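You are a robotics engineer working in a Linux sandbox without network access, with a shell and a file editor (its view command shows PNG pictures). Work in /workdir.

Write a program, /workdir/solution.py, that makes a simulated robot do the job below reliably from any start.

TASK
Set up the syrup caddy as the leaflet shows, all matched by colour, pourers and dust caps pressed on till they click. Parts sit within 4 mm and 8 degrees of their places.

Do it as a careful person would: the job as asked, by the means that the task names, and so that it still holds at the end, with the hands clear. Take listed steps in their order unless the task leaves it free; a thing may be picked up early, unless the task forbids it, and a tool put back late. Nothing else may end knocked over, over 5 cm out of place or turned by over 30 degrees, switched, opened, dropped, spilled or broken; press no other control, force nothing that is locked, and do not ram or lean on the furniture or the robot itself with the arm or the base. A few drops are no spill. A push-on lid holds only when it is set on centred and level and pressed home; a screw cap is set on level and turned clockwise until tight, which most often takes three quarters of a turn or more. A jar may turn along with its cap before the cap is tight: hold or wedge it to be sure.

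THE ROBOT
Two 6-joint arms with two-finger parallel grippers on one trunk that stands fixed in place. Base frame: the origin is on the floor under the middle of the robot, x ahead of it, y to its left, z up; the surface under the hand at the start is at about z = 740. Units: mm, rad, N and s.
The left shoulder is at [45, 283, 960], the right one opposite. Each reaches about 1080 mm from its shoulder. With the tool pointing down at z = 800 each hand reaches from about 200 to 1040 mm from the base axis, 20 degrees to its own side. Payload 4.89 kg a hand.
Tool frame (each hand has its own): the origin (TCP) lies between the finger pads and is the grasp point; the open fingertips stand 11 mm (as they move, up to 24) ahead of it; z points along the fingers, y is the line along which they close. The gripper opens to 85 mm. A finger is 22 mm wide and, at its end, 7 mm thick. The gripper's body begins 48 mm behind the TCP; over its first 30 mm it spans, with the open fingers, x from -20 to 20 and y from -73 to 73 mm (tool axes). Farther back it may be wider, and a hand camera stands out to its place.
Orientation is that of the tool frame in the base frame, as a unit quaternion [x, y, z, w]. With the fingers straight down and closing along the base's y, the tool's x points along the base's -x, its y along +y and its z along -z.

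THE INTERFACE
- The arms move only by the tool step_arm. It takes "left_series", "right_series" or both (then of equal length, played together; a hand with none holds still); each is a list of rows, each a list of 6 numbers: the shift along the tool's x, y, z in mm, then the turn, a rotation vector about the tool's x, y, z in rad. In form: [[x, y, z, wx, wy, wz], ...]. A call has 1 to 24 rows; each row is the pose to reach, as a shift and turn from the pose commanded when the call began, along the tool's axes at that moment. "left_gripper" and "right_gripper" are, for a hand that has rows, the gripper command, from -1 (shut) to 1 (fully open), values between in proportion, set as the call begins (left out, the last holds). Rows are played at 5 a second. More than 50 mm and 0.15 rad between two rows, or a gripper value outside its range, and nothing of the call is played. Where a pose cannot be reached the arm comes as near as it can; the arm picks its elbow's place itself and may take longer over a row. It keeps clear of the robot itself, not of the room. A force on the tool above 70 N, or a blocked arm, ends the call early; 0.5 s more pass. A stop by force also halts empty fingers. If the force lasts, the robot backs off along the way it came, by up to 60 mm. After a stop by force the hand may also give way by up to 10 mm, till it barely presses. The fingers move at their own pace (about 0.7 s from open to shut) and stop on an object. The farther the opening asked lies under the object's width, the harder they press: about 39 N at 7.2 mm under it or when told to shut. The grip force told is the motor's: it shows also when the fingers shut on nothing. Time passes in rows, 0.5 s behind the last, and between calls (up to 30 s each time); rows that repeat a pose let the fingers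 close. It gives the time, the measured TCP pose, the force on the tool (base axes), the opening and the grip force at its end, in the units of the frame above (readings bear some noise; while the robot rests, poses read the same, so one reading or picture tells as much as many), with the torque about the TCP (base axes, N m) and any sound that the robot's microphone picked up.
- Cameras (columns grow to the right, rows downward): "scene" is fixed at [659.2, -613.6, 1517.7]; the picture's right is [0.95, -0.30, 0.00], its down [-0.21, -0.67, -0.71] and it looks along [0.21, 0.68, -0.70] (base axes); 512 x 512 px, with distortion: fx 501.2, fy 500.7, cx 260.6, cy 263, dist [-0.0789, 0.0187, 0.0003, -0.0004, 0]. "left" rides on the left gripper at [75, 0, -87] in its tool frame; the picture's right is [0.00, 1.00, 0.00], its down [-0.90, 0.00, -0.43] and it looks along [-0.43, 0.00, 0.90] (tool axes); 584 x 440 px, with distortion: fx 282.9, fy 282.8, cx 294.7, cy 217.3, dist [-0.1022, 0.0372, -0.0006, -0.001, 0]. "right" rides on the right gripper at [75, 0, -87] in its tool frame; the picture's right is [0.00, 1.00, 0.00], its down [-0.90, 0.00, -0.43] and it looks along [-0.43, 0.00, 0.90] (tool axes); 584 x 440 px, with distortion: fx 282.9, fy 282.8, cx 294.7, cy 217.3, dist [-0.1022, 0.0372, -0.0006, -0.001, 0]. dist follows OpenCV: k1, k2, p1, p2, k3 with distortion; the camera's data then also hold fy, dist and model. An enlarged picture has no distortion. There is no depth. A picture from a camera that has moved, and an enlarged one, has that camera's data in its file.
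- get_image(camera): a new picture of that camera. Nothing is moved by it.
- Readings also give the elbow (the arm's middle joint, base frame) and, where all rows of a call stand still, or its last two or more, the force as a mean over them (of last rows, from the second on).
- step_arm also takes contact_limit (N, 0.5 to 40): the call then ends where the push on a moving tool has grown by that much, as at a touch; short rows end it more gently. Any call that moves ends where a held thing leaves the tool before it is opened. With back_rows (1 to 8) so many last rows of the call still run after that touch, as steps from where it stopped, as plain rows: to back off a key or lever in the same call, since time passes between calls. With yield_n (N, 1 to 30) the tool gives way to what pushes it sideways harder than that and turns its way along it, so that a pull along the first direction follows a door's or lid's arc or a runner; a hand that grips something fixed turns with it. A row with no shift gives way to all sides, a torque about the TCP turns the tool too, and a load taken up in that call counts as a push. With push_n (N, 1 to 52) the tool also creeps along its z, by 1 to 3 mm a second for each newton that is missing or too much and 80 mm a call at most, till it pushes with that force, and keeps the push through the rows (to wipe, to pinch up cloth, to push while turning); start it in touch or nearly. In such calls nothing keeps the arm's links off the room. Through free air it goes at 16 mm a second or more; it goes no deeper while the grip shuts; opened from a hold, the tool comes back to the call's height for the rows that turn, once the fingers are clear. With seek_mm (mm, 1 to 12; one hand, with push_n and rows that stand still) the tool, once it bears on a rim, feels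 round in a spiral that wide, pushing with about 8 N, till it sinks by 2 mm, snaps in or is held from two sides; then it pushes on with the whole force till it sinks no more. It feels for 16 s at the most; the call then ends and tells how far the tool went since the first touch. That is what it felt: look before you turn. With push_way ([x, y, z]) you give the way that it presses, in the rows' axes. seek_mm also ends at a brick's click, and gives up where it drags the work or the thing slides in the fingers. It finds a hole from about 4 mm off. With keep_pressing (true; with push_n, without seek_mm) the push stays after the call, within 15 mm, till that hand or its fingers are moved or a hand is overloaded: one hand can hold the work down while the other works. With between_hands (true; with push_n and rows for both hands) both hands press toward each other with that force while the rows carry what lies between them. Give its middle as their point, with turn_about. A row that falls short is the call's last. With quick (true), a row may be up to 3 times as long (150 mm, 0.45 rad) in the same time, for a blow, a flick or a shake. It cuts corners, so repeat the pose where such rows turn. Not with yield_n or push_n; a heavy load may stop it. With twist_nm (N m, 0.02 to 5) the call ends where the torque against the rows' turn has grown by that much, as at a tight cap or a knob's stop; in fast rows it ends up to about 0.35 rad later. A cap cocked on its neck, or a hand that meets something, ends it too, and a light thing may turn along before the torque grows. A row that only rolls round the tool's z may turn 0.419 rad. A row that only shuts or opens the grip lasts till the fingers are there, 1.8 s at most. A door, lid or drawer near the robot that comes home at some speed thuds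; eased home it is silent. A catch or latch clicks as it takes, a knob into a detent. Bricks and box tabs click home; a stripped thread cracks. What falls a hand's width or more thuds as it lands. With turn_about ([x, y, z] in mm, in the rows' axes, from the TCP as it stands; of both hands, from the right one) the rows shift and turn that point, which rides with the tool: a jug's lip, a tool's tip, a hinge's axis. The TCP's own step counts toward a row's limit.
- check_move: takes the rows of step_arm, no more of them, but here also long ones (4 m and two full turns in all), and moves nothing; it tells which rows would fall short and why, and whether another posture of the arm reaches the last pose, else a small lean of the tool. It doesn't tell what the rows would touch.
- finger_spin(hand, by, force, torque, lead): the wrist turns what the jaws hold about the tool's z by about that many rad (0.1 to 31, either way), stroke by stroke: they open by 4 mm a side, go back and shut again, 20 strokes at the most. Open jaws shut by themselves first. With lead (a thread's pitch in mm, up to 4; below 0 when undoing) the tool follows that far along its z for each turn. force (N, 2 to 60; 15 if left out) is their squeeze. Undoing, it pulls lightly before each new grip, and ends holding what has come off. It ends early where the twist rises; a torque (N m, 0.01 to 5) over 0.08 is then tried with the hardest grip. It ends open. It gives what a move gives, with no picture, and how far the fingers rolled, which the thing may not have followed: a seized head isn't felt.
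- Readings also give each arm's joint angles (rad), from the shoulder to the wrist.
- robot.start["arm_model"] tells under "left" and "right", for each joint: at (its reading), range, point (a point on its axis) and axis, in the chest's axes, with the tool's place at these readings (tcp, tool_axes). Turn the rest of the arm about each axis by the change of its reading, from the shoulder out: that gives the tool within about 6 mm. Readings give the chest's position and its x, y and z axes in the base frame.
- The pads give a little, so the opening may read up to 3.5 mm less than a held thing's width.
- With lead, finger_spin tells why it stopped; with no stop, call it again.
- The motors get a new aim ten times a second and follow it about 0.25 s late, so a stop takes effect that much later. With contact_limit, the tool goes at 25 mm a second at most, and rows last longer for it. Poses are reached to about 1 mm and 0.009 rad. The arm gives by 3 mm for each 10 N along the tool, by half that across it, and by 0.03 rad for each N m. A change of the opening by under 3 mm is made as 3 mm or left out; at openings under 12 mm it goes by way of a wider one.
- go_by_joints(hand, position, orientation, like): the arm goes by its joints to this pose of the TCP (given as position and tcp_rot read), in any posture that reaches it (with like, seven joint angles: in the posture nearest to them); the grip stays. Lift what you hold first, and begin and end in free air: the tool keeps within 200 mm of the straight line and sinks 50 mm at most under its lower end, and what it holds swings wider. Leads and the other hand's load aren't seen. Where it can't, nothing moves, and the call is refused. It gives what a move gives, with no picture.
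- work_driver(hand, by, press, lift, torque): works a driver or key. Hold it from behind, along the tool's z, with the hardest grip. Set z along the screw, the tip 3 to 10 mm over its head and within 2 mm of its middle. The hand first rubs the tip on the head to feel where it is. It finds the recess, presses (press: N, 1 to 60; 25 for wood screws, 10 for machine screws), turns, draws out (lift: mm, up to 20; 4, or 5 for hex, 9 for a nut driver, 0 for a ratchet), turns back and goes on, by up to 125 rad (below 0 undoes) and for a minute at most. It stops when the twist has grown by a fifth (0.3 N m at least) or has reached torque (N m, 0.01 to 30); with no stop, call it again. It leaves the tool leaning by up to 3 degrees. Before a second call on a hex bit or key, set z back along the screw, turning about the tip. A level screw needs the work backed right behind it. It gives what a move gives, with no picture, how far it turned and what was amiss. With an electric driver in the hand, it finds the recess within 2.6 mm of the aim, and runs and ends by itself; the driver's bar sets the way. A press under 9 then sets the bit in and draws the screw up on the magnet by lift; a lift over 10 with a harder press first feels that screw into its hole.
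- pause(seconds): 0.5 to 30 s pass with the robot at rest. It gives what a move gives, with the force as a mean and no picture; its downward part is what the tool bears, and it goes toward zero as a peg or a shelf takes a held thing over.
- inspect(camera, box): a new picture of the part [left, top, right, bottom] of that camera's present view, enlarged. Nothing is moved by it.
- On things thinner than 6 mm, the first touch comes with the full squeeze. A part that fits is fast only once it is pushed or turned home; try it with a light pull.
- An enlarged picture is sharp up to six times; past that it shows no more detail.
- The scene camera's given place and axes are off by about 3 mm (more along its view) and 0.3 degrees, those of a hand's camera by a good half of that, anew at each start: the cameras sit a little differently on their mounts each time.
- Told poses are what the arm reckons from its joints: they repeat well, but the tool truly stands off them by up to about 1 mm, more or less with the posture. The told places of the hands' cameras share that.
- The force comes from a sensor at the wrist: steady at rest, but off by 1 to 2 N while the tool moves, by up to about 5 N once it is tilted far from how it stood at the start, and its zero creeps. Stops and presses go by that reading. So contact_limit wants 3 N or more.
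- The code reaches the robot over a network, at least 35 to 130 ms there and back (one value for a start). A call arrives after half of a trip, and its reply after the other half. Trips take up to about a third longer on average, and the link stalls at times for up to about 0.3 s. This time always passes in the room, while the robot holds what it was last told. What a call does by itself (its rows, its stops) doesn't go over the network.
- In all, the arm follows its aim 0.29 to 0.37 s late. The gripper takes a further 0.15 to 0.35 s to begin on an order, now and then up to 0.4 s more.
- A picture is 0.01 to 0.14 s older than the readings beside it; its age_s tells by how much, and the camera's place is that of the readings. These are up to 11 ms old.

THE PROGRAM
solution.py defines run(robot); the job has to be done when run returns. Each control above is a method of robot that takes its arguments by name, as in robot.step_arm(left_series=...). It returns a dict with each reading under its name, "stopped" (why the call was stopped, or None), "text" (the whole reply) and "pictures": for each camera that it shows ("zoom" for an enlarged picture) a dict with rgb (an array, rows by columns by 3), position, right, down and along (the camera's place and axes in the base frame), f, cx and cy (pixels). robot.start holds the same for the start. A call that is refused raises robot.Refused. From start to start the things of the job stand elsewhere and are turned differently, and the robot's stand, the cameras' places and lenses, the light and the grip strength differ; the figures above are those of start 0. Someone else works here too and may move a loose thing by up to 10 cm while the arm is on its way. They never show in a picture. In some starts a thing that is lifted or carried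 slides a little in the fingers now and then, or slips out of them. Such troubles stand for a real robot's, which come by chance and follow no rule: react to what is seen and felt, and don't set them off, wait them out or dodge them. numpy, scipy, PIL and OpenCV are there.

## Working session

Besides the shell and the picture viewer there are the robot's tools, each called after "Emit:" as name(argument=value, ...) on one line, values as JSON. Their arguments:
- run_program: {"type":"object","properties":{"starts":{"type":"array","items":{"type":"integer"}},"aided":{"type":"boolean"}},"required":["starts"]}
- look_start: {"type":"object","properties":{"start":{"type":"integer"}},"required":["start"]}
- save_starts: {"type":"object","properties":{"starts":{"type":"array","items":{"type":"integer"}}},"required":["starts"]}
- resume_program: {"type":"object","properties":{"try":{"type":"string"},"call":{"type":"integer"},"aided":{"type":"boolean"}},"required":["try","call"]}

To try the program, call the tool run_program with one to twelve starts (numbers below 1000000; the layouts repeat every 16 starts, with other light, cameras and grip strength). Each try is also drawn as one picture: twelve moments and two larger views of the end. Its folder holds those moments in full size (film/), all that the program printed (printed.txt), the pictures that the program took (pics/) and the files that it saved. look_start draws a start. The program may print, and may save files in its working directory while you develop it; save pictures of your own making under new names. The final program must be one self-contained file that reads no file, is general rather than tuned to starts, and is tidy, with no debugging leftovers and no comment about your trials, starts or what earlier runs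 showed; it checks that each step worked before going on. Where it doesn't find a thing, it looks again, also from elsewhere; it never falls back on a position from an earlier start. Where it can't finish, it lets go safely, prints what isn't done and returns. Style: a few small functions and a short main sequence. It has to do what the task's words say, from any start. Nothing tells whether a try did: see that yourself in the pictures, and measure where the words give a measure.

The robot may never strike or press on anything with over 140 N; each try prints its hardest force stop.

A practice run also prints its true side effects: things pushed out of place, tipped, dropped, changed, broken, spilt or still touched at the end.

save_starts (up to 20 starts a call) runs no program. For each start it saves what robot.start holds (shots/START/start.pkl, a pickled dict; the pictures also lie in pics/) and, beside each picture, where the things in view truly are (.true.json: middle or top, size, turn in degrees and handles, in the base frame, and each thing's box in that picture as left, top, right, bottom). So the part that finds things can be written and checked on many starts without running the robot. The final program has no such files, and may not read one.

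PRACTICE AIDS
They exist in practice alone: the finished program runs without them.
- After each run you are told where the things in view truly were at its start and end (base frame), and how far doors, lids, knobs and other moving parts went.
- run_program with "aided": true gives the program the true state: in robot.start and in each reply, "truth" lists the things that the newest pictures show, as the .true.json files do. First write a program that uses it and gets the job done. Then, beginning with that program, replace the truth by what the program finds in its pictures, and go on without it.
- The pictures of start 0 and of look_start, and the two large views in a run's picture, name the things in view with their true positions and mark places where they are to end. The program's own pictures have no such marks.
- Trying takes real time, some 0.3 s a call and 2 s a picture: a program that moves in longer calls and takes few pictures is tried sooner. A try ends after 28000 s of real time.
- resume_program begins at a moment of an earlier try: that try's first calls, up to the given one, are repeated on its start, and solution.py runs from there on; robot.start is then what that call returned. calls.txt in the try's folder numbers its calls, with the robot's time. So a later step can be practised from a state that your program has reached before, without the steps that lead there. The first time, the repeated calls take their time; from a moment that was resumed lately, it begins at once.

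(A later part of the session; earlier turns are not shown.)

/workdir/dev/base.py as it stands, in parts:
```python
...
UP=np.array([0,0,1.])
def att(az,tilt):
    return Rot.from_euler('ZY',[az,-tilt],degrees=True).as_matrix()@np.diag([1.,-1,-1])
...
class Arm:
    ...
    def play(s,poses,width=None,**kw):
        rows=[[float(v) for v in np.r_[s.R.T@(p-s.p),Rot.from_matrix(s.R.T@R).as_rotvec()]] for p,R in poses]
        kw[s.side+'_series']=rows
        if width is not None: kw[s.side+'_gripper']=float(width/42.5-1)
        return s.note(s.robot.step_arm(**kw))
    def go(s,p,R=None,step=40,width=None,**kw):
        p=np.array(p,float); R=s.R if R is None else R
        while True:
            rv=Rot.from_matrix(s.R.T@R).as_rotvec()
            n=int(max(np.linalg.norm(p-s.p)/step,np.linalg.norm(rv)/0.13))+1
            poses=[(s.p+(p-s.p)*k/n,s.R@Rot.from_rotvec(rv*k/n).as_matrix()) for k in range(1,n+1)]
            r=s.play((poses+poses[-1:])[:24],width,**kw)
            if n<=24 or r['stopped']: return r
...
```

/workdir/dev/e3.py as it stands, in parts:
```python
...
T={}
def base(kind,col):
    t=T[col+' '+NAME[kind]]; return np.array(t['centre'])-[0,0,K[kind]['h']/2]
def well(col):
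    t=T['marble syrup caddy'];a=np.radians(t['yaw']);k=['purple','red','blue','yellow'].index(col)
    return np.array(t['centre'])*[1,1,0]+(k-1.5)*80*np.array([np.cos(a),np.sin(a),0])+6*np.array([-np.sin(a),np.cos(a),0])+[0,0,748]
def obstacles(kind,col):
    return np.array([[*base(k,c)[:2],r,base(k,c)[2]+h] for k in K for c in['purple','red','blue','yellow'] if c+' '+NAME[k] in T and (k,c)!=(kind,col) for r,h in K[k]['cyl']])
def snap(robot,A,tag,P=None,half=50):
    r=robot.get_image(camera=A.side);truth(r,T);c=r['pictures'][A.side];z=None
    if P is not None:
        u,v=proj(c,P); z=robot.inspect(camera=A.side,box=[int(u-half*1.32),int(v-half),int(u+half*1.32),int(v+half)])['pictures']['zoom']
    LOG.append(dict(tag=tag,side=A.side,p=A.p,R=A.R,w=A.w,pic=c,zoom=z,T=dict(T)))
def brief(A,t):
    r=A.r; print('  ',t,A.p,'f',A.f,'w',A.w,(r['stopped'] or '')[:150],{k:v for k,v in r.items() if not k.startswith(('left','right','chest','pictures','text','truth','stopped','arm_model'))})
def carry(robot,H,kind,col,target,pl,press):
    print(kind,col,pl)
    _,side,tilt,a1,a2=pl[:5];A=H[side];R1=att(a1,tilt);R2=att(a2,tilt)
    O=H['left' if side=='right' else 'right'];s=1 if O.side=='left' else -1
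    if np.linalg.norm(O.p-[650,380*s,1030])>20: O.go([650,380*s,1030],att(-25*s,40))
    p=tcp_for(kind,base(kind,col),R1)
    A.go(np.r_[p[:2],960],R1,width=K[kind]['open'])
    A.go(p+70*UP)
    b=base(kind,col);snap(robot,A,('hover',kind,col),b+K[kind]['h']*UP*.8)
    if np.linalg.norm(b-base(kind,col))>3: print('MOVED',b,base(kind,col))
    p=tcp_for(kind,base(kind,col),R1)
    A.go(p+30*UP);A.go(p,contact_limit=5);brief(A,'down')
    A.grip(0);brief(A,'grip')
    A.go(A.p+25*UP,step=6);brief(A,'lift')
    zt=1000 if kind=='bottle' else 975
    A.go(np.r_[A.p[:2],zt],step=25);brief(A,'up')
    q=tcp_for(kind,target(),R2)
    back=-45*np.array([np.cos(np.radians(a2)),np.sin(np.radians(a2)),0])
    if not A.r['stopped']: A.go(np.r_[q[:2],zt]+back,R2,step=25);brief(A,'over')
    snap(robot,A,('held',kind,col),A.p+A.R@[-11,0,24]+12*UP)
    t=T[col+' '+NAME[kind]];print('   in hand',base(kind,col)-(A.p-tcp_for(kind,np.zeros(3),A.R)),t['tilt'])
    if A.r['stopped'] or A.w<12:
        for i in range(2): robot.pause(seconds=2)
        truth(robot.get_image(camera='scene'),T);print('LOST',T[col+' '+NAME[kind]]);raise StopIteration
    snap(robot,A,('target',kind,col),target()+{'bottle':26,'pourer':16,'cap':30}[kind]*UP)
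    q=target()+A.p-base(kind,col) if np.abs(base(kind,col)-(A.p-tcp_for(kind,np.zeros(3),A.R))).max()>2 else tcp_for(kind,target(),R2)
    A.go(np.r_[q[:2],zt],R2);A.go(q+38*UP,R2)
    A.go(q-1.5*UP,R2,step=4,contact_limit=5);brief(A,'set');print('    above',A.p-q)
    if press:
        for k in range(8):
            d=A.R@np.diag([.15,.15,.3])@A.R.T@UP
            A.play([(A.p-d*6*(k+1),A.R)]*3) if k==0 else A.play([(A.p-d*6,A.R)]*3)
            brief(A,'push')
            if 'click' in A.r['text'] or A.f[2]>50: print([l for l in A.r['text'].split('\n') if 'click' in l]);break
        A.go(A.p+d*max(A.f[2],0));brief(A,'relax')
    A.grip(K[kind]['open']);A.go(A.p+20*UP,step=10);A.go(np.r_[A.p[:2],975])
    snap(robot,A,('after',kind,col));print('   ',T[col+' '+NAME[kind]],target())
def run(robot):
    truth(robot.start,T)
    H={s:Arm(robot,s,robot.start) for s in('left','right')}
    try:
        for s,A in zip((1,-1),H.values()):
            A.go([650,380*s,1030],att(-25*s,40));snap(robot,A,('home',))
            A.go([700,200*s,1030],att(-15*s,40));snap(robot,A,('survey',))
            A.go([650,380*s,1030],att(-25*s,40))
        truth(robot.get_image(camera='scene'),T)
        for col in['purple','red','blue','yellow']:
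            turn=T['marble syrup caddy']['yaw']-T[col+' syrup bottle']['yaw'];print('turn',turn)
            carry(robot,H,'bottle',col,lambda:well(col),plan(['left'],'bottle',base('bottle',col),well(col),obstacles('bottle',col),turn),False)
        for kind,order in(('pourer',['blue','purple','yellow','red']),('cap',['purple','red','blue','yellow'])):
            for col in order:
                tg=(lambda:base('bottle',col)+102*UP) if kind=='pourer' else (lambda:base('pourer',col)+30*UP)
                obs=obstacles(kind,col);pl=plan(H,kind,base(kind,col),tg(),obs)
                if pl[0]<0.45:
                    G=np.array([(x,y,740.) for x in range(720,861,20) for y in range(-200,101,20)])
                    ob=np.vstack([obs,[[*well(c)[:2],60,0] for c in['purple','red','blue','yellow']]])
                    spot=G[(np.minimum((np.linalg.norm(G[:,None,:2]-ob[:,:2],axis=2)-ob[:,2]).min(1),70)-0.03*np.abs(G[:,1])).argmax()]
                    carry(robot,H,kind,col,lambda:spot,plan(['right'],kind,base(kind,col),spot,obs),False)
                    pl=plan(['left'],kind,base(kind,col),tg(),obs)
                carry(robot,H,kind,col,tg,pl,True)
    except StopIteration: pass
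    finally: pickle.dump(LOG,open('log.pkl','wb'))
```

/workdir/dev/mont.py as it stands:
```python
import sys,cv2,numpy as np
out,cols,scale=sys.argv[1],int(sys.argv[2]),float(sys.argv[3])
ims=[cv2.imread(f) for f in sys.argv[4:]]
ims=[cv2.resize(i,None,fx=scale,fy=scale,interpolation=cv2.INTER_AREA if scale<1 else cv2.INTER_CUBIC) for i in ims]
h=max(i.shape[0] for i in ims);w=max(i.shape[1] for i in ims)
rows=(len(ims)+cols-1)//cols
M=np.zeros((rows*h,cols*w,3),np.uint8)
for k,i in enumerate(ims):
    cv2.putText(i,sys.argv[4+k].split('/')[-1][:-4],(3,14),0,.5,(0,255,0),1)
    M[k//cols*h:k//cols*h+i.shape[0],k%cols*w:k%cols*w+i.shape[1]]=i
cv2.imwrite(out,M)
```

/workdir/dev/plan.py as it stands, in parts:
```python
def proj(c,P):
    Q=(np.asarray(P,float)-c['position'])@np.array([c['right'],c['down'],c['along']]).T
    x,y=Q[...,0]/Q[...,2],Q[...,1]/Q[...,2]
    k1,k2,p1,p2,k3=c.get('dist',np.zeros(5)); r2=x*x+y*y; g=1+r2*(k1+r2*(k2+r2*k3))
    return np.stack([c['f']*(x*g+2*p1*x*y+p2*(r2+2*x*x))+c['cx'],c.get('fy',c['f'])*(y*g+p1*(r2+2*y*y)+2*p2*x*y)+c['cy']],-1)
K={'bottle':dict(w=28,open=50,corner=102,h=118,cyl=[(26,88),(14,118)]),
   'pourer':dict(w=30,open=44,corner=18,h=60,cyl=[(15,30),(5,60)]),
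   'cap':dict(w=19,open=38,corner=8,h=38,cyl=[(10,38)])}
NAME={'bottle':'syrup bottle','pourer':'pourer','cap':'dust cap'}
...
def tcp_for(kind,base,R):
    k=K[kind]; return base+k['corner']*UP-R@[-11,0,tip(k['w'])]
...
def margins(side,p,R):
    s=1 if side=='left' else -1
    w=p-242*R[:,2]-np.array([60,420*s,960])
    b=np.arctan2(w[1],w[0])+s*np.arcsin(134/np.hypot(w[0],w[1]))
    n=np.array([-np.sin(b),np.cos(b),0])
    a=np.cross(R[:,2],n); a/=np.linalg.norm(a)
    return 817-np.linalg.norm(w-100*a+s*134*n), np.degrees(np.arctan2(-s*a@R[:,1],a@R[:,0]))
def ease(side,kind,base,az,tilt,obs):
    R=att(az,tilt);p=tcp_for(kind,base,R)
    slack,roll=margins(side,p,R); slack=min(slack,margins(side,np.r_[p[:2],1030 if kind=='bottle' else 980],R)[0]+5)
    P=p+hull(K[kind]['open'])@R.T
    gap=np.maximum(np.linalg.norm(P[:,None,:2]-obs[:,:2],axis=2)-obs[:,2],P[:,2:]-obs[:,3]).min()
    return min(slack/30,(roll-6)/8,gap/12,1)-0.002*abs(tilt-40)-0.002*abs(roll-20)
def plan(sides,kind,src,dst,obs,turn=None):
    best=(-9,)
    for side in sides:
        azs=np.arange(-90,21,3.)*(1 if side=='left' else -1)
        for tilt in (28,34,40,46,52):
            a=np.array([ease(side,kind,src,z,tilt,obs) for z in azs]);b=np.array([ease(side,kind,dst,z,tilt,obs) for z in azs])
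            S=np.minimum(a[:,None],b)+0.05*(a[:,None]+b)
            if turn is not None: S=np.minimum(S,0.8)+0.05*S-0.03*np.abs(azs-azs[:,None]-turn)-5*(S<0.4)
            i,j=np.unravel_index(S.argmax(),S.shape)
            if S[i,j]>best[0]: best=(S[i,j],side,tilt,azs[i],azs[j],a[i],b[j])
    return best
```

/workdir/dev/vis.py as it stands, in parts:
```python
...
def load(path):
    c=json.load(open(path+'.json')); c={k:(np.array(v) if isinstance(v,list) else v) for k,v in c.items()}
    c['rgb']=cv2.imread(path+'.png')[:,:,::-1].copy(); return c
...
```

Emit:
run_program(starts=[0,5])

```text
start 0: the program ran to its end; ended at 14 s after 9 calls; force stops 0; side effects: none; picture: runs/008_start0/film.png
truly, at the start (base frame, mm): marble syrup caddy middle [872.0, 128.0, 757.0], turned -80.0 degrees; purple syrup bottle middle [726.0, 222.0, 799.0], turned -126.0 degrees; red syrup bottle middle [960.0, 441.0, 799.0], turned -71.0 degrees; blue syrup bottle middle [955.0, 357.0, 799.0], turned -69.0 degrees; yellow syrup bottle middle [845.0, 385.0, 799.0], turned -123.0 degrees; purple pourer middle [945.0, -251.0, 776.0], turned -92.0 degrees; purple dust cap middle [862.0, -165.0, 759.0], turned -123.0 degrees; red pourer middle [948.0, -135.0, 776.0], turned -92.0 degrees; red dust cap middle [823.0, -281.0, 759.0], turned -59.0 degrees; blue pourer middle [943.0, -309.0, 776.0], turned -92.0 degrees; blue dust cap middle [747.0, -44.0, 759.0], turned -71.0 degrees; yellow pourer middle [947.0, -193.0, 776.0], turned -92.0 degrees; yellow dust cap middle [716.0, -198.0, 759.0], turned -105.0 degrees
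truly, at the end (base frame, mm): marble syrup caddy middle [872.0, 128.0, 757.0], turned -80.0 degrees; purple syrup bottle middle [726.0, 222.0, 799.0], turned -126.0 degrees; red syrup bottle middle [960.0, 441.0, 799.0], turned -71.0 degrees; blue syrup bottle middle [955.0, 357.0, 799.0], turned -69.0 degrees; yellow syrup bottle middle [845.0, 385.0, 799.0], turned -123.0 degrees; purple pourer middle [945.0, -251.0, 776.0], turned -92.0 degrees; purple dust cap middle [862.0, -165.0, 759.0], turned -123.0 degrees; red pourer middle [948.0, -135.0, 776.0], turned -92.0 degrees; red dust cap middle [823.0, -281.0, 759.0], turned -59.0 degrees; blue pourer middle [943.0, -309.0, 776.0], turned -92.0 degrees; blue dust cap middle [747.0, -44.0, 759.0], turned -71.0 degrees; yellow pourer middle [947.0, -193.0, 776.0], turned -92.0 degrees; yellow dust cap middle [716.0, -198.0, 759.0], turned -105.0 degrees; beech pourer rest middle [946.0, -222.0, 751.0], turned -92.0 degrees
 left p [700.5 100.1 899.7] f [-0.3 -0.2  0.1] tq [-0.03, -0.03, 0.0] w 85.1 0.1 q [0.274, 0.621, 0.0, 1.382, 2.002, 1.571, 0.274] stop None {'time': 3.6, "left joints allow a turn about the tool's z of": [3.316, -2.793]}
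 right p [ 400.3 -151.4 1330.3] f [-3.   2.7  0.8] tq [-0.19, 0.07, -0.22] w 85.1 0.1 q [-0.279, -0.072, 0.0, 1.524, -0.122, 0.452, -0.003] stop None {'time': 10.0, "right joints allow a turn about the tool's z of": [2.967, -2.967]}
 right p [ 599.4 -149.  1329.4] f [-3.5  3.1  1.3] tq [-0.25, 0.01, -0.13] w 85.1 0.0 q [-0.127, 0.668, 0.0, 0.55, -0.354, 0.571, 0.002] stop None {'time': 11.9, "right joints allow a turn about the tool's z of": [2.967, -2.967]}
 right p [ 400.3 -149.6 1399.3] f [-3.8  3.1  1.3] tq [-0.06, 0.31, -0.25] w 85.1 0.1 q [-0.215, 0.105, 0.0, 1.525, -0.831, 0.578, -0.805] stop None {'time': 14.0, "right joints allow a turn about the tool's z of": [3.84, -2.269]}

start 5: the program ran to its end; ended at 16 s after 9 calls; force stops 0; side effects: none; picture: runs/008_start5/film.png
truly, at the start (base frame, mm): marble syrup caddy middle [900.0, 135.0, 757.0], turned -78.0 degrees; purple syrup bottle middle [815.0, 361.0, 799.0], turned -75.0 degrees; red syrup bottle middle [995.0, 440.0, 799.0], turned -75.0 degrees; blue syrup bottle middle [901.0, 355.0, 799.0], turned -97.0 degrees; yellow syrup bottle middle [867.0, 469.0, 799.0], turned -71.0 degrees; purple pourer middle [961.0, -248.0, 776.0], turned -113.0 degrees; purple dust cap middle [752.0, -63.0, 759.0], turned -126.0 degrees; red pourer middle [1006.0, -141.0, 776.0], turned -113.0 degrees; red dust cap middle [770.0, -268.0, 759.0], turned -71.0 degrees; blue pourer middle [939.0, -302.0, 776.0], turned -113.0 degrees; blue dust cap middle [813.0, -90.0, 759.0], turned -109.0 degrees; yellow pourer middle [983.0, -195.0, 776.0], turned -113.0 degrees; yellow dust cap middle [806.0, -171.0, 759.0], turned -124.0 degrees
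truly, at the end (base frame, mm): marble syrup caddy middle [900.0, 135.0, 757.0], turned -78.0 degrees; purple syrup bottle middle [815.0, 361.0, 799.0], turned -75.0 degrees; red syrup bottle middle [995.0, 440.0, 799.0], turned -75.0 degrees; blue syrup bottle middle [901.0, 355.0, 799.0], turned -97.0 degrees; yellow syrup bottle middle [867.0, 469.0, 799.0], turned -71.0 degrees; purple pourer middle [961.0, -248.0, 776.0], turned -113.0 degrees; red pourer middle [1006.0, -141.0, 776.0], turned -113.0 degrees; blue pourer middle [939.0, -302.0, 776.0], turned -113.0 degrees; yellow pourer middle [983.0, -195.0, 776.0], turned -113.0 degrees; beech pourer rest middle [972.0, -221.0, 751.0], turned -113.0 degrees
 left p [700.9 100.6 900. ] f [-0.2 -0.4  0.2] tq [0.08, -0.03, 0.01] w 85.2 0.0 q [0.274, 0.621, 0.0, 1.381, 2.0, 1.571, 0.274] stop None {'time': 5.4, "left joints allow a turn about the tool's z of": [3.316, -2.793]}
 right p [ 401.1 -150.5 1330.8] f [-1.9 -0.5 -1.5] tq [0.2, 0.08, -0.26] w 85.2 0.1 q [-0.276, -0.068, 0.0, 1.52, -0.124, 0.447, -0.002] stop None {'time': 11.8, "right joints allow a turn about the tool's z of": [2.967, -2.967]}
 right p [ 599.2 -148.4 1330.4] f [-2.1 -1.3 -2.1] tq [0.23, 0.19, -0.31] w 85.2 0.0 q [-0.127, 0.667, 0.0, 0.548, -0.351, 0.569, 0.005] stop None {'time': 13.8, "right joints allow a turn about the tool's z of": [2.967, -2.967]}
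 right p [ 399.9 -149.8 1399.3] f [-1.7  0.6 -2.2] tq [0.28, 0.17, -0.19] w 85.2 0.1 q [-0.216, 0.103, 0.0, 1.529, -0.831, 0.579, -0.806] stop None {'time': 15.9, "right joints allow a turn about the tool's z of": [3.84, -2.269]}
```

```bash
cd /workdir; python3 dev/mont.py pics/a.png 3 1 $(ls runs/008_start0/pics/*right.png | tail -3) $(ls runs/008_start5/pics/*right.png | tail -3)
```

```text
(no output)
```

View /workdir/pics/a.png

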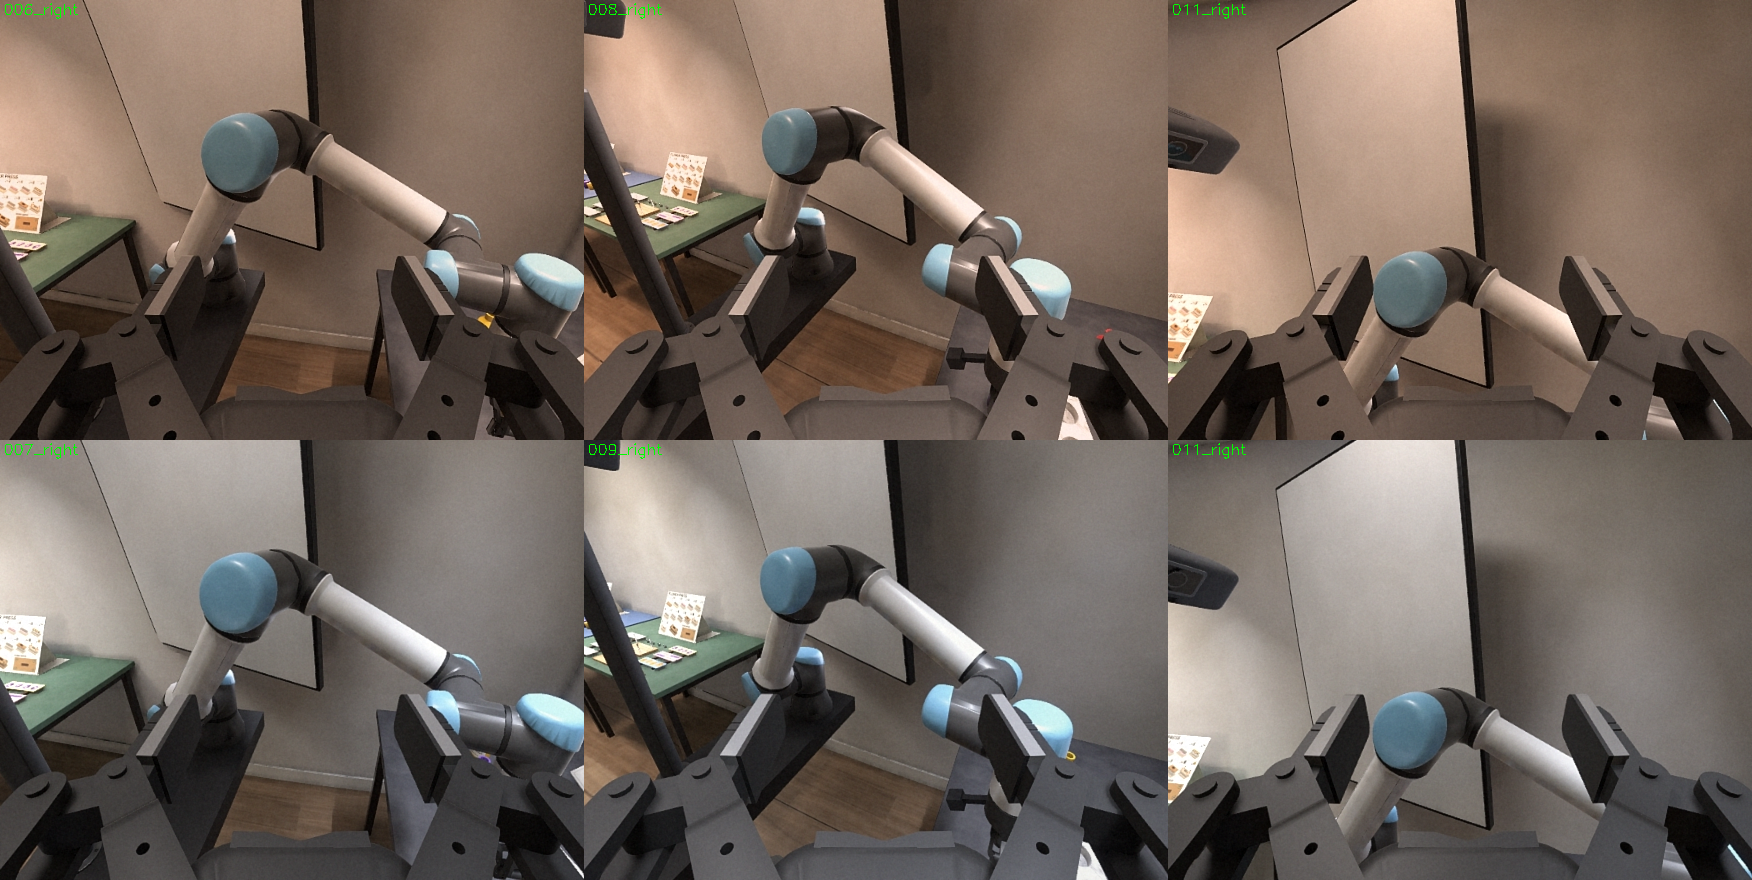

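```bash
cd /workdir/dev; cat >> vis.py <<'EOF'
def ray(c,u,v):
    Kk=np.array([[c['f'],0,c['cx']],[0,c.get('fy',c['f']),c['cy']],[0,0,1.]])
    x,y=cv2.undistortPoints(np.array([[[u,v]]],float),Kk,np.array(c.get('dist',np.zeros(5)),float))[0,0]
    d=c['along']+x*c['right']+y*c['down']; return d/np.linalg.norm(d)
def tri(obs):
    A=np.zeros((3,3));b=np.zeros(3)
    for c,u,v in obs:
        d=ray(c,u,v);M=np.eye(3)-np.outer(d,d);A+=M;b+=M@c['position']
    return np.linalg.solve(A,b)
EOF
python3 -c "
from vis import *
import pickle
from scipy.spatial.transform import Rotation as Rot
np.set_printoptions(precision=0,suppress=True)
a,b,c=[load('../runs/008_start0/pics/%03d_right'%i) for i in(6,8,11)]
d=load('../runs/007_start0/pics/014_right')
P=tri([(a,322,250),(b,331,243),(c,324,387),(d,127,247)]);print(P,[proj(k,P) for k in (a,b,c,d)])
r=ray(a,163,203);print(a['position']+r*(P[2]-a['position'][2])/r[2])
a,b,c=[load('../runs/008_start5/pics/%03d_right'%i) for i in(7,9,11)]
print(tri([(a,321,250),(b,330,243),(c,324,388)]))
m=pickle.load(open('../shots/0/start.pkl','rb'))['arm_model']['left']
def fk(q):
    P=np.array(m['point']+[m['tcp']]);A=np.array(m['axis'])
    for k in range(7):
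        if k==2: continue
        R=Rot.from_rotvec(A[k]*(q[k]-m['at'][k])); P[k+1:]=P[k]+R.apply(P[k+1:]-P[k]); A[k+1:]=R.apply(A[k+1:]) if k<6 else A[k+1:]
    return P+[0,0,960]
for q in ([-0.279, 0.035, 0.0, 1.981, 2.267, 1.051, 1.625],[-0.305, 0.056, 0.0, 2.129, 2.749, 1.122, 2.543],[-0.272, 0.141, 0.0, 1.991, 2.735, 1.119, 2.578],[-0.393, -0.464, 0.0, 2.559, 3.447, 0.93, 3.004],[-0.913, -0.59, 0.0, 2.431, 1.84, 1.571, -0.913]): print(fk(q)[[3,4,5,6,7]].tolist().__repr__()[:0],*fk(q)[[3,4,5,7]])
exec(open('base.py').read());exec(open('plan.py').read())
def wrist(p,R,s=1):
    w=p-242*R[:,2]-np.array([60,420*s,960])
    b=np.arctan2(w[1],w[0])+s*np.arcsin(134/np.hypot(w[0],w[1]))
    n=np.array([-np.sin(b),np.cos(b),0])
    a=np.cross(R[:,2],n); a/=np.linalg.norm(a)
    return b,w-100*a+s*127*n+[60,420*s,960]
print(wrist(np.array([848.9,378.8,976.1]),att(-75,40)),wrist(np.array([843,392,892.]),att(-75,40)),wrist(np.array([843,392,960.]),att(-75,40)))
"
```

```text
[357. 690. 834.] [array([322., 249.]), array([331., 245.]), array([324., 387.]), array([127., 246.])]
[-525. 1008.  834.]
[357. 678. 840.]
 [  76.  417. 1385.] [ 416.  515. 1216.] [ 451.  393. 1216.] [ 628.  318. 1037.]
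 [  85.  420. 1384.] [ 390.  517. 1158.] [ 429.  396. 1158.] [ 652.  356. 1028.]
 [ 119.  429. 1381.] [ 439.  518. 1172.] [ 473.  396. 1172.] [ 700.  350. 1049.]
 [-113.  341. 1340.] [ 201.  471. 1144.] [ 249.  353. 1144.] [ 500.  301. 1199.]
 [ -79.  229. 1313.] [ 152.  528. 1209.] [ 253.  450. 1209.] [313. 529. 966.]
(np.float64(0.3227138423611123), array([ 673.65,  617.83, 1166.58])) (np.float64(0.3421079614863194), array([ 666.14,  628.42, 1084.1 ])) (np.float64(0.3421079614863194), array([ 666.14,  628.42, 1152.1 ]))
```

```bash
cd /workdir/dev; python3 -c "
from vis import *
np.set_printoptions(precision=2,suppress=True)
a,b,c=[load('../runs/008_start0/pics/%03d_right'%i) for i in(6,8,11)]
d=load('../runs/007_start0/pics/014_right')
for k in (a,b,c,d): print(k['position'],k['right'],k['along'])
N=[np.cross(ray(k,*p),ray(k,*q)) for k,p,q in [(a,(322,250),(312,0)),(b,(331,243),(309,0)),(c,(324,387),(298,0)),(d,(127,247),(25,0))]]
N=np.array([n/np.linalg.norm(n) for n in N]);u,s,vt=np.linalg.svd(N);print(s,vt[2])
for k,p in((a,(163,203)),(a,(84,0)),(c,(109,49)),(c,(187,0)),(b,(150,0)),(b,(245,212))): print(ray(k,*p))
"; cd ..;python3 dev/mont.py pics/a.png 2 1.6 runs/008_start0/pics/011_right.png runs/007_start0/pics/014_right.png
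```

```text
[ 414.3 -235.8 1404.9] [ 0.99  0.17 -0.  ] [-0.16  0.89 -0.43]
[ 635.1 -226.5 1403.9] [ 0.9   0.43 -0.  ] [-0.39  0.82 -0.43]
[ 417.9 -257.1 1430.9] [0.99 0.17 0.  ] [-0.17  0.99 -0.01]
[ 457.8 -272.4 1325.9] [ 0.87 -0.5  -0.  ] [ 0.44  0.78 -0.44]
[1.99 0.22 0.  ] [-0.04 -0.22  0.97]
[-0.57  0.75 -0.34]
[-0.66  0.72  0.21]
[-0.63  0.63  0.46]
[-0.42  0.68  0.6 ]
[-0.73  0.64  0.22]
[-0.54  0.74 -0.41]
```

View /workdir/pics/a.png

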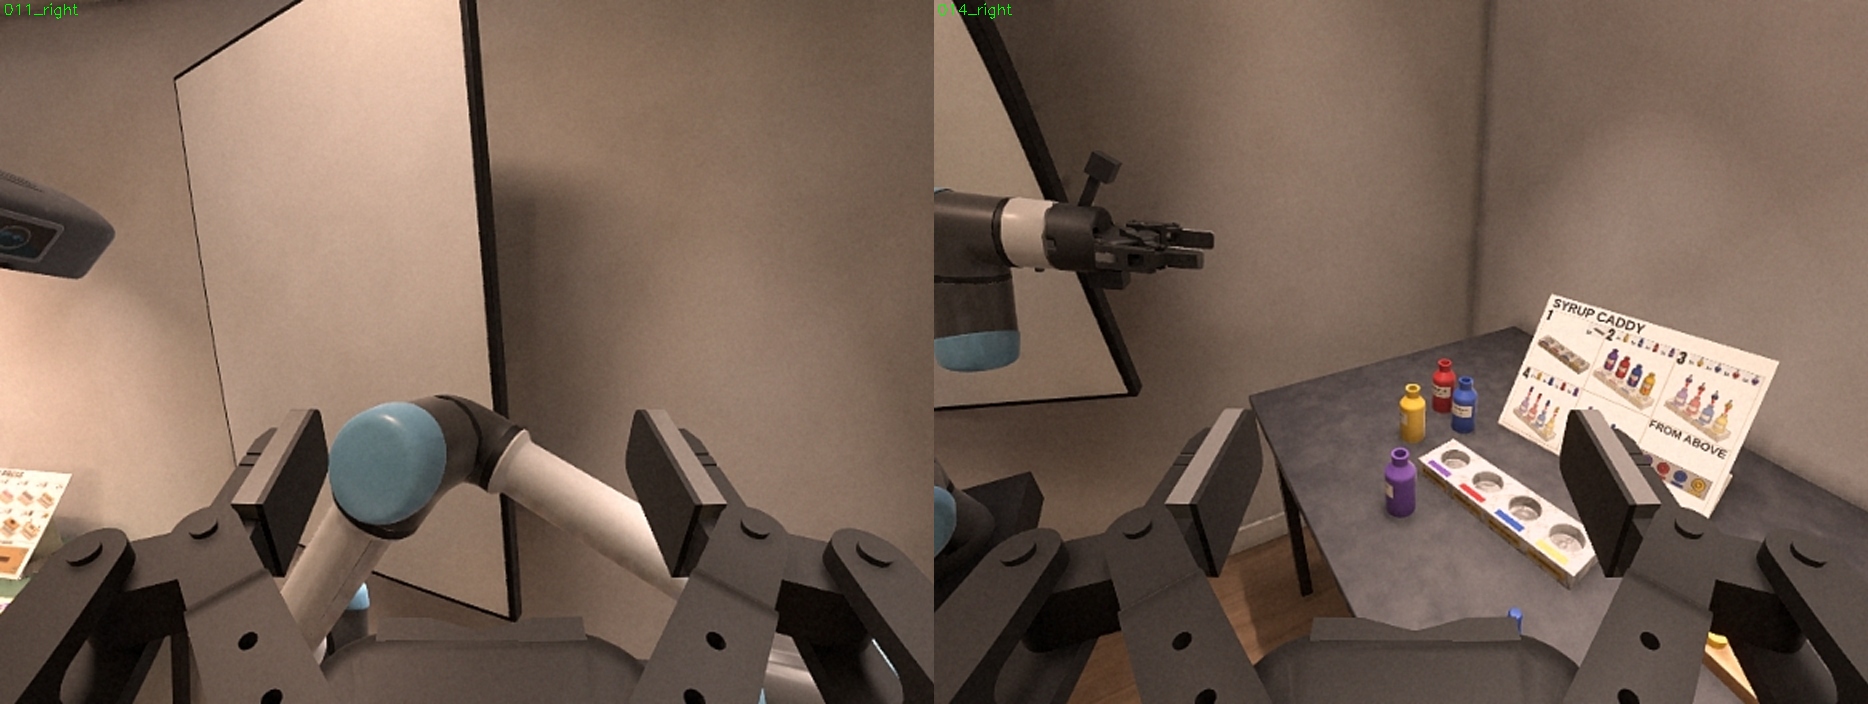

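```bash
cd /workdir/dev; cat > showlog.py <<'EOF'
import pickle,sys,cv2,numpy as np
L=pickle.load(open(sys.argv[1]+'/log.pkl','rb'));sc=float(sys.argv[2]);cols=int(sys.argv[3])
ims=[]
for a in sys.argv[4:]:
    e=L[int(a[:-1])];im=e['zoom' if a[-1]=='z' else 'pic']['rgb'][:,:,::-1]
    im=cv2.resize(im,(int(584*sc),int(440*sc)),interpolation=cv2.INTER_AREA);cv2.putText(im,a+' '+' '.join(e['tag']),(3,14),0,.45,(0,255,0),1);ims.append(im)
if not ims: print([(i,*e['tag']) for i,e in enumerate(L)]);sys.exit()
while len(ims)%cols: ims.append(ims[0]*0)
cv2.imwrite('/workdir/pics/a.png',np.vstack([np.hstack(ims[i:i+cols]) for i in range(0,len(ims),cols)]))
EOF
python3 showlog.py ../runs/006_start0 0.85 3 1p 4p 4z 5p 5z 6z 12z 13p 14z
```

```text
(no output)
```

View /workdir/pics/a.png

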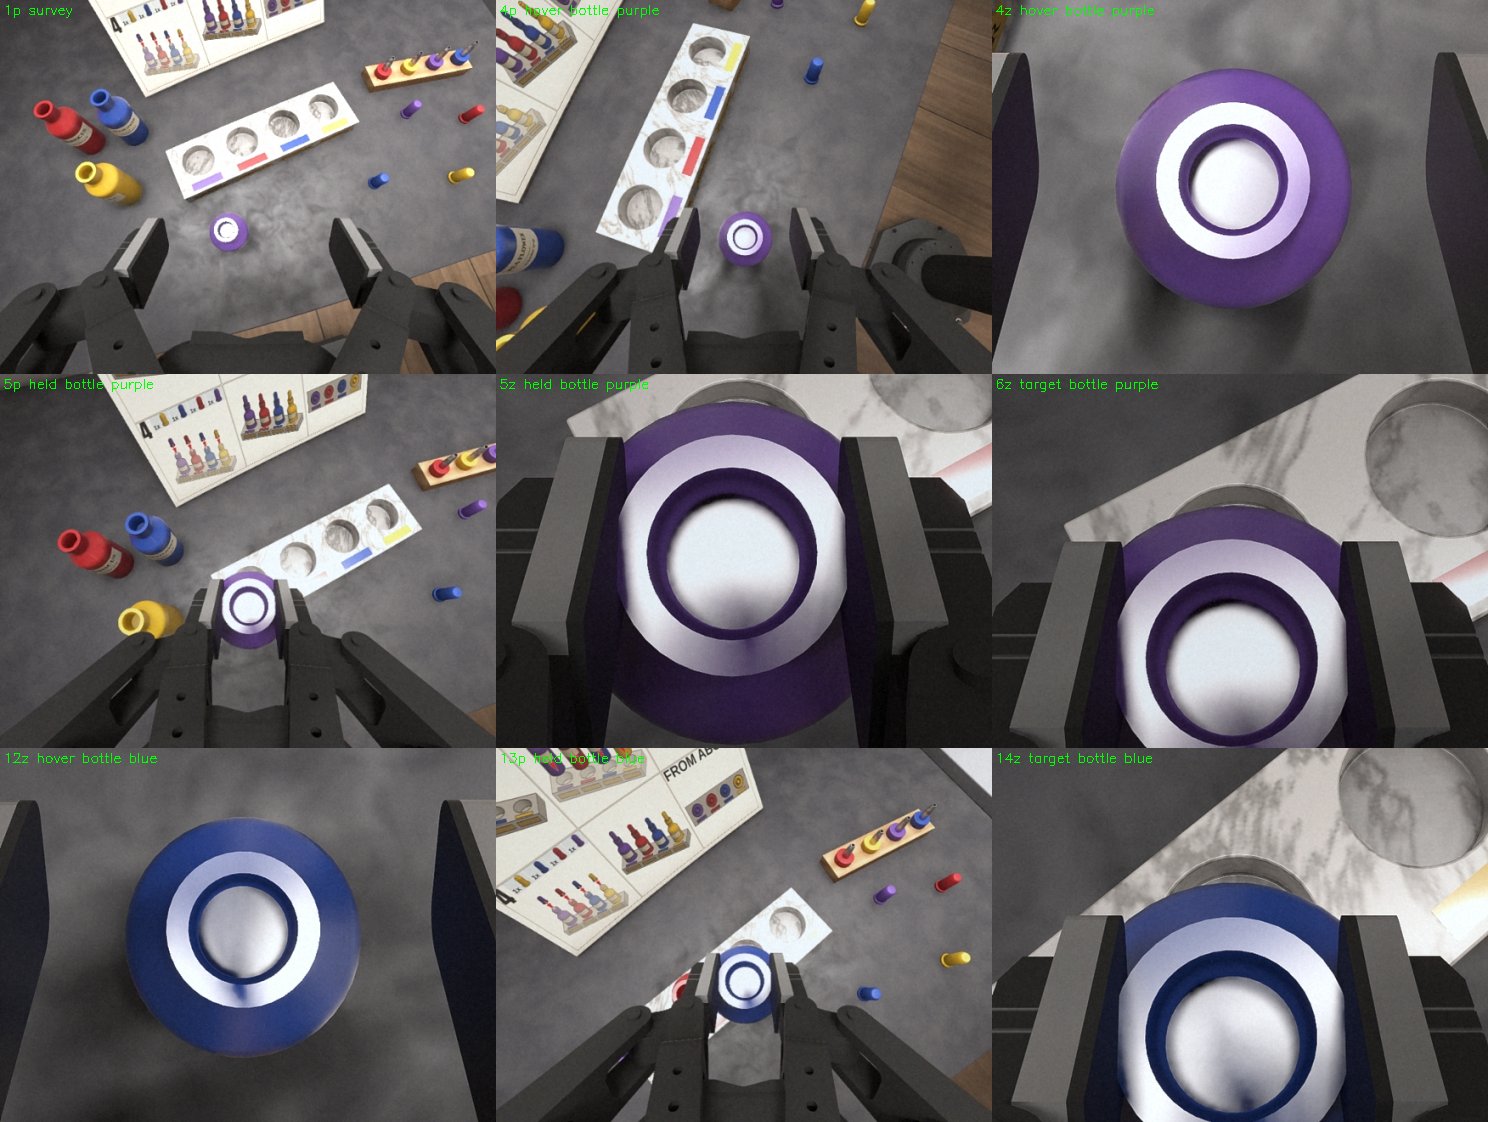

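```bash
cd /workdir/dev; python3 - <<'EOF'
s=open('plan.py').read()
s=s.replace("np.degrees(np.arctan2(-s*a@R[:,1],a@R[:,0]))","np.degrees(np.arctan2(s*a@R[:,1],a@R[:,0])), s*np.degrees(b)")
s=s.replace("slack,roll=margins","slack,roll,swing=margins").replace("gap/12,1)","gap/12,(13-swing)/6,1)").replace("np.arange(-90,21,3.)","np.arange(-21,100,3.)")
open('plan.py','w').write(s)
s=open('e3.py').read()
s=s.replace("[650,380*s,1030],att(-25*s,40)","[560,400*s,1060],att(40*s,40)").replace("O.p-[650,380*s,1030]","O.p-[560,400*s,1060]")
s=s.replace("""            A.go([560,400*s,1060],att(40*s,40));snap(robot,A,('home',))
            A.go([700,200*s,1030],att(-15*s,40));snap(robot,A,('survey',))
""","""            if abs(A.p[1])>400: A.go([A.p[0],250*s,1060])
            A.go([560,300*s,1060],att(40*s,40));snap(robot,A,('home',))
            A.go([640,130*s,1060],att(-3*s,40));snap(robot,A,('survey',))
""")
s=s.replace("back=-45*","back=-70*")
s=s.replace("""    if press:
""","""    if (A.p-q)[2]>(4 if not press else 12):
        A.play([(A.p,A.R)]*4,push_n=9,seek_mm=4,push_way=[float(v) for v in A.R.T@-UP]);brief(A,'seek');print('    above',A.p-q)
    if press:
""")
s=s.replace("'arm_model'))})","'arm_model','time','hardest','stops so'))})")
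s=s.replace("+[0,0,748]","+[0,0,750]")
s=s.replace("if A.r['stopped'] or A.w<12","if A.w<12 or 'left the' in (A.r['stopped'] or '')")
s=s.replace("""    q=target()+A.p-base(kind,col) if np.abs(base(kind,col)-(A.p-tcp_for(kind,np.zeros(3),A.R))).max()>2 else tcp_for(kind,target(),R2)""","""    q=target()+A.p-base(kind,col)""")
s=s.replace("[:150]","[:60]").replace("print(kind,col,pl)","print(kind,col,pl[1:3],np.array([pl[0],*pl[3:]]))")
open('e3.py','w').write(s)
EOF
cat base.py plan.py e3.py > ../solution.py; cat > simplan.py <<'EOF'
exec(open('/workdir/solution.py').read())
import json
for i in range(16):
    T.clear()
    for c in ['scene','left','right']:
        for t in json.load(open(f'/workdir/shots/{i}/pics/000_{c}.true.json'))['things']: T[t['name']]=t
    o=''
    for col in['purple','red','blue','yellow']:
        turn=T['marble syrup caddy']['yaw']-T[col+' syrup bottle']['yaw']
        p=plan(['left'],'bottle',base('bottle',col),well(col),obstacles('bottle',col),turn);o+=' %d/%d/%d e%d %.1f|'%(p[2],p[3],p[4],p[4]-p[3]-turn,min(p[5:]))
        T[col+' syrup bottle']['centre']=well(col)+59*UP
    for kind,dz,order in(('pourer',102,['red','yellow','purple','blue']),('cap',132,['purple','red','blue','yellow'])):
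        o+='\n    '
        for col in order:
            p=plan(['left','right'],kind,base(kind,col),well(col)+dz*UP,obstacles(kind,col));o+=' %s %s%d/%d/%d %.1f|'%(col[:3],p[1][0],p[2],p[3],p[4],min(p[5:]))
            T[col+' '+NAME[kind]]['centre']=well(col)+(dz+K[kind]['h']/2)*UP
    print(i,o)
EOF
python3 simplan.py
```

```text
0  40/9/54 e-1 0.9| 40/27/18 e0 1.0| 40/24/12 e-1 1.0| 52/21/42 e-22 0.7|
     red r40/-12/6 0.7| yel r40/-12/-3 0.7| pur r52/-36/9 0.6| blu r40/-21/3 0.7|
     pur l40/-6/18 0.8| red r40/-21/6 0.8| blu r40/0/3 0.8| yel l40/-15/3 0.8|
1  40/21/21 e0 1.0| 52/30/75 e1 0.8| 40/18/42 e-1 0.9| 52/27/39 e0 0.8|
     red l40/-6/12 0.7| yel r40/-9/-3 0.7| pur r40/-42/12 0.7| blu r40/-21/3 0.7|
     pur r40/-9/12 0.8| red l40/-12/12 0.8| blu r40/-6/3 0.8| yel r40/-18/-3 0.8|
2  40/33/15 e-1 1.0| 34/24/33 e-1 0.9| 40/24/12 e0 1.0| 40/27/-3 e1 1.0|
     red l40/-3/12 0.7| yel r40/-9/0 0.7| pur l52/-21/18 -0.1| blu r40/-21/3 0.7|
     pur l40/-6/18 0.8| red l40/-9/12 0.8| blu r40/0/3 0.8| yel l40/-6/3 0.8|
3  40/42/12 e-1 1.0| 40/36/9 e-1 1.0| 40/24/12 e1 1.0| 40/27/0 e1 1.0|
     red r40/-18/9 0.7| yel r40/-18/0 0.7| pur r52/-18/21 -0.2| blu r40/-24/3 0.7|
     pur l40/39/18 0.7| red l40/-12/12 0.8| blu r40/-3/3 0.8| yel r40/-12/0 0.8|
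4  40/18/18 e1 1.0| 46/30/15 e0 1.0| 40/24/12 e1 1.0| 40/33/9 e-1 1.0|
     red r52/-15/12 0.6| yel r40/-18/-3 0.7| pur r52/-18/21 -0.8| blu r40/-24/0 0.7|
     pur l40/-3/18 0.8| red l46/-15/15 0.7| blu l40/-3/9 0.8| yel r40/-15/-3 0.8|
5  40/24/21 e0 1.0| 40/27/24 e0 1.0| 40/21/39 e-1 0.9| 46/36/30 e1 0.9|
     red r46/-27/6 0.7| yel r40/-33/-3 0.7| pur r52/-24/18 0.4| blu r40/-21/3 0.7|
     pur l40/-6/18 0.8| red l40/-15/12 0.8| blu l40/-6/9 0.8| yel r40/-12/-3 0.8|
6  40/48/12 e1 1.0| 52/39/6 e11 0.8| 40/21/15 e-1 1.0| 52/36/51 e1 0.9|
     red r40/-24/6 0.7| yel r40/-30/0 0.7| pur r52/-21/18 0.4| blu r40/-21/3 0.7|
     pur l28/6/15 0.7| red r40/-21/6 0.8| blu l40/-3/6 0.8| yel r40/-12/0 0.8|
7  40/9/39 e-1 1.0| 40/21/45 e0 0.9| 40/27/12 e0 1.0| 52/27/30 e-3 0.7|
     red r46/-12/12 0.6| yel r40/-15/-3 0.7| pur r52/-39/21 -0.1| blu r40/-24/0 0.7|
     pur l40/-3/18 0.8| red l40/-15/12 0.8| blu r40/0/0 0.8| yel l40/-6/3 0.8|
8  40/21/24 e0 1.0| 40/33/12 e-1 1.0| 40/42/3 e0 1.0| 46/42/0 e-1 1.0|
     red l40/-3/12 0.7| yel r40/-39/0 0.7| pur r52/-27/15 0.6| blu r40/-18/3 0.7|
     pur l40/-6/18 0.8| red r40/-21/9 0.8| blu l40/27/6 0.8| yel r40/-12/0 0.8|
9  40/24/21 e1 1.0| 40/30/15 e-1 1.0| 40/39/3 e1 1.0| 46/39/18 e1 1.0|
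     red r40/-21/6 0.7| yel r40/-21/0 0.7| pur r52/-21/21 0.1| blu r40/-21/3 0.7|
     pur l40/-9/18 0.8| red l40/-12/12 0.8| blu r40/0/3 0.8| yel l40/-6/3 0.8|
10  40/21/21 e-1 1.0| 40/48/9 e1 1.0| 46/45/3 e-1 1.0| 40/57/-3 e0 1.0|
     red r40/-15/6 0.7| yel r40/-12/0 0.7| pur l52/-18/9 0.0| blu r40/-21/3 0.7|
     pur l40/-6/18 0.8| red l40/-15/12 0.8| blu l40/27/6 0.8| yel r40/-12/0 0.8|
11  40/60/15 e1 0.9| 40/27/45 e0 0.9| 40/33/3 e1 1.0| 40/36/0 e-1 1.0|
     red l52/-9/18 0.5| yel r40/-24/-3 0.7| pur l52/-21/15 -0.4| blu r40/-21/3 0.7|
     pur l40/3/18 0.8| red l40/-9/15 0.8| blu l40/-3/9 0.8| yel l40/-12/3 0.8|
12  40/15/36 e1 1.0| 40/33/12 e-1 1.0| 40/21/21 e-1 1.0| 52/30/39 e-1 0.9|
     red r46/-12/6 0.7| yel r40/-12/-3 0.7| pur r52/-36/21 0.3| blu r40/-21/3 0.7|
     pur l40/-3/18 0.8| red l40/-9/15 0.8| blu r40/0/3 0.8| yel l40/-6/3 0.8|
13  40/18/27 e1 1.0| 40/36/33 e1 1.0| 40/27/9 e-1 1.0| 40/33/6 e0 1.0|
     red r52/-9/3 0.6| yel r40/-24/-3 0.7| pur r52/-18/18 0.6| blu r40/-21/3 0.7|
     pur l40/-9/18 0.8| red l40/-9/12 0.8| blu l40/-3/9 0.8| yel r40/-15/-3 0.8|
14  40/12/51 e1 0.9| 40/24/39 e1 0.9| 40/21/36 e1 0.9| 40/27/9 e-1 1.0|
     red l40/-9/15 0.7| yel r40/-9/-3 0.7| pur l52/-21/21 -0.5| blu r40/-21/3 0.7|
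     pur l40/-9/18 0.8| red l40/-15/15 0.8| blu l40/0/9 0.8| yel r40/-12/-3 0.8|
15  40/27/15 e0 1.0| 40/30/12 e0 1.0| 40/18/36 e0 0.9| 52/27/45 e-8 0.7|
     red r40/-33/9 0.7| yel r40/-33/0 0.7| pur r46/-30/12 0.7| blu r40/-21/3 0.7|
     pur l40/-9/18 0.8| red r40/-18/9 0.8| blu r40/-6/3 0.8| yel l40/-15/3 0.8|
```

```bash
cd /workdir/dev; sed -i "s/\['blue','purple','yellow','red'\]/['red','yellow','purple','blue']/" e3.py; cat base.py plan.py e3.py > ../solution.py
```

```text
(no output)
```

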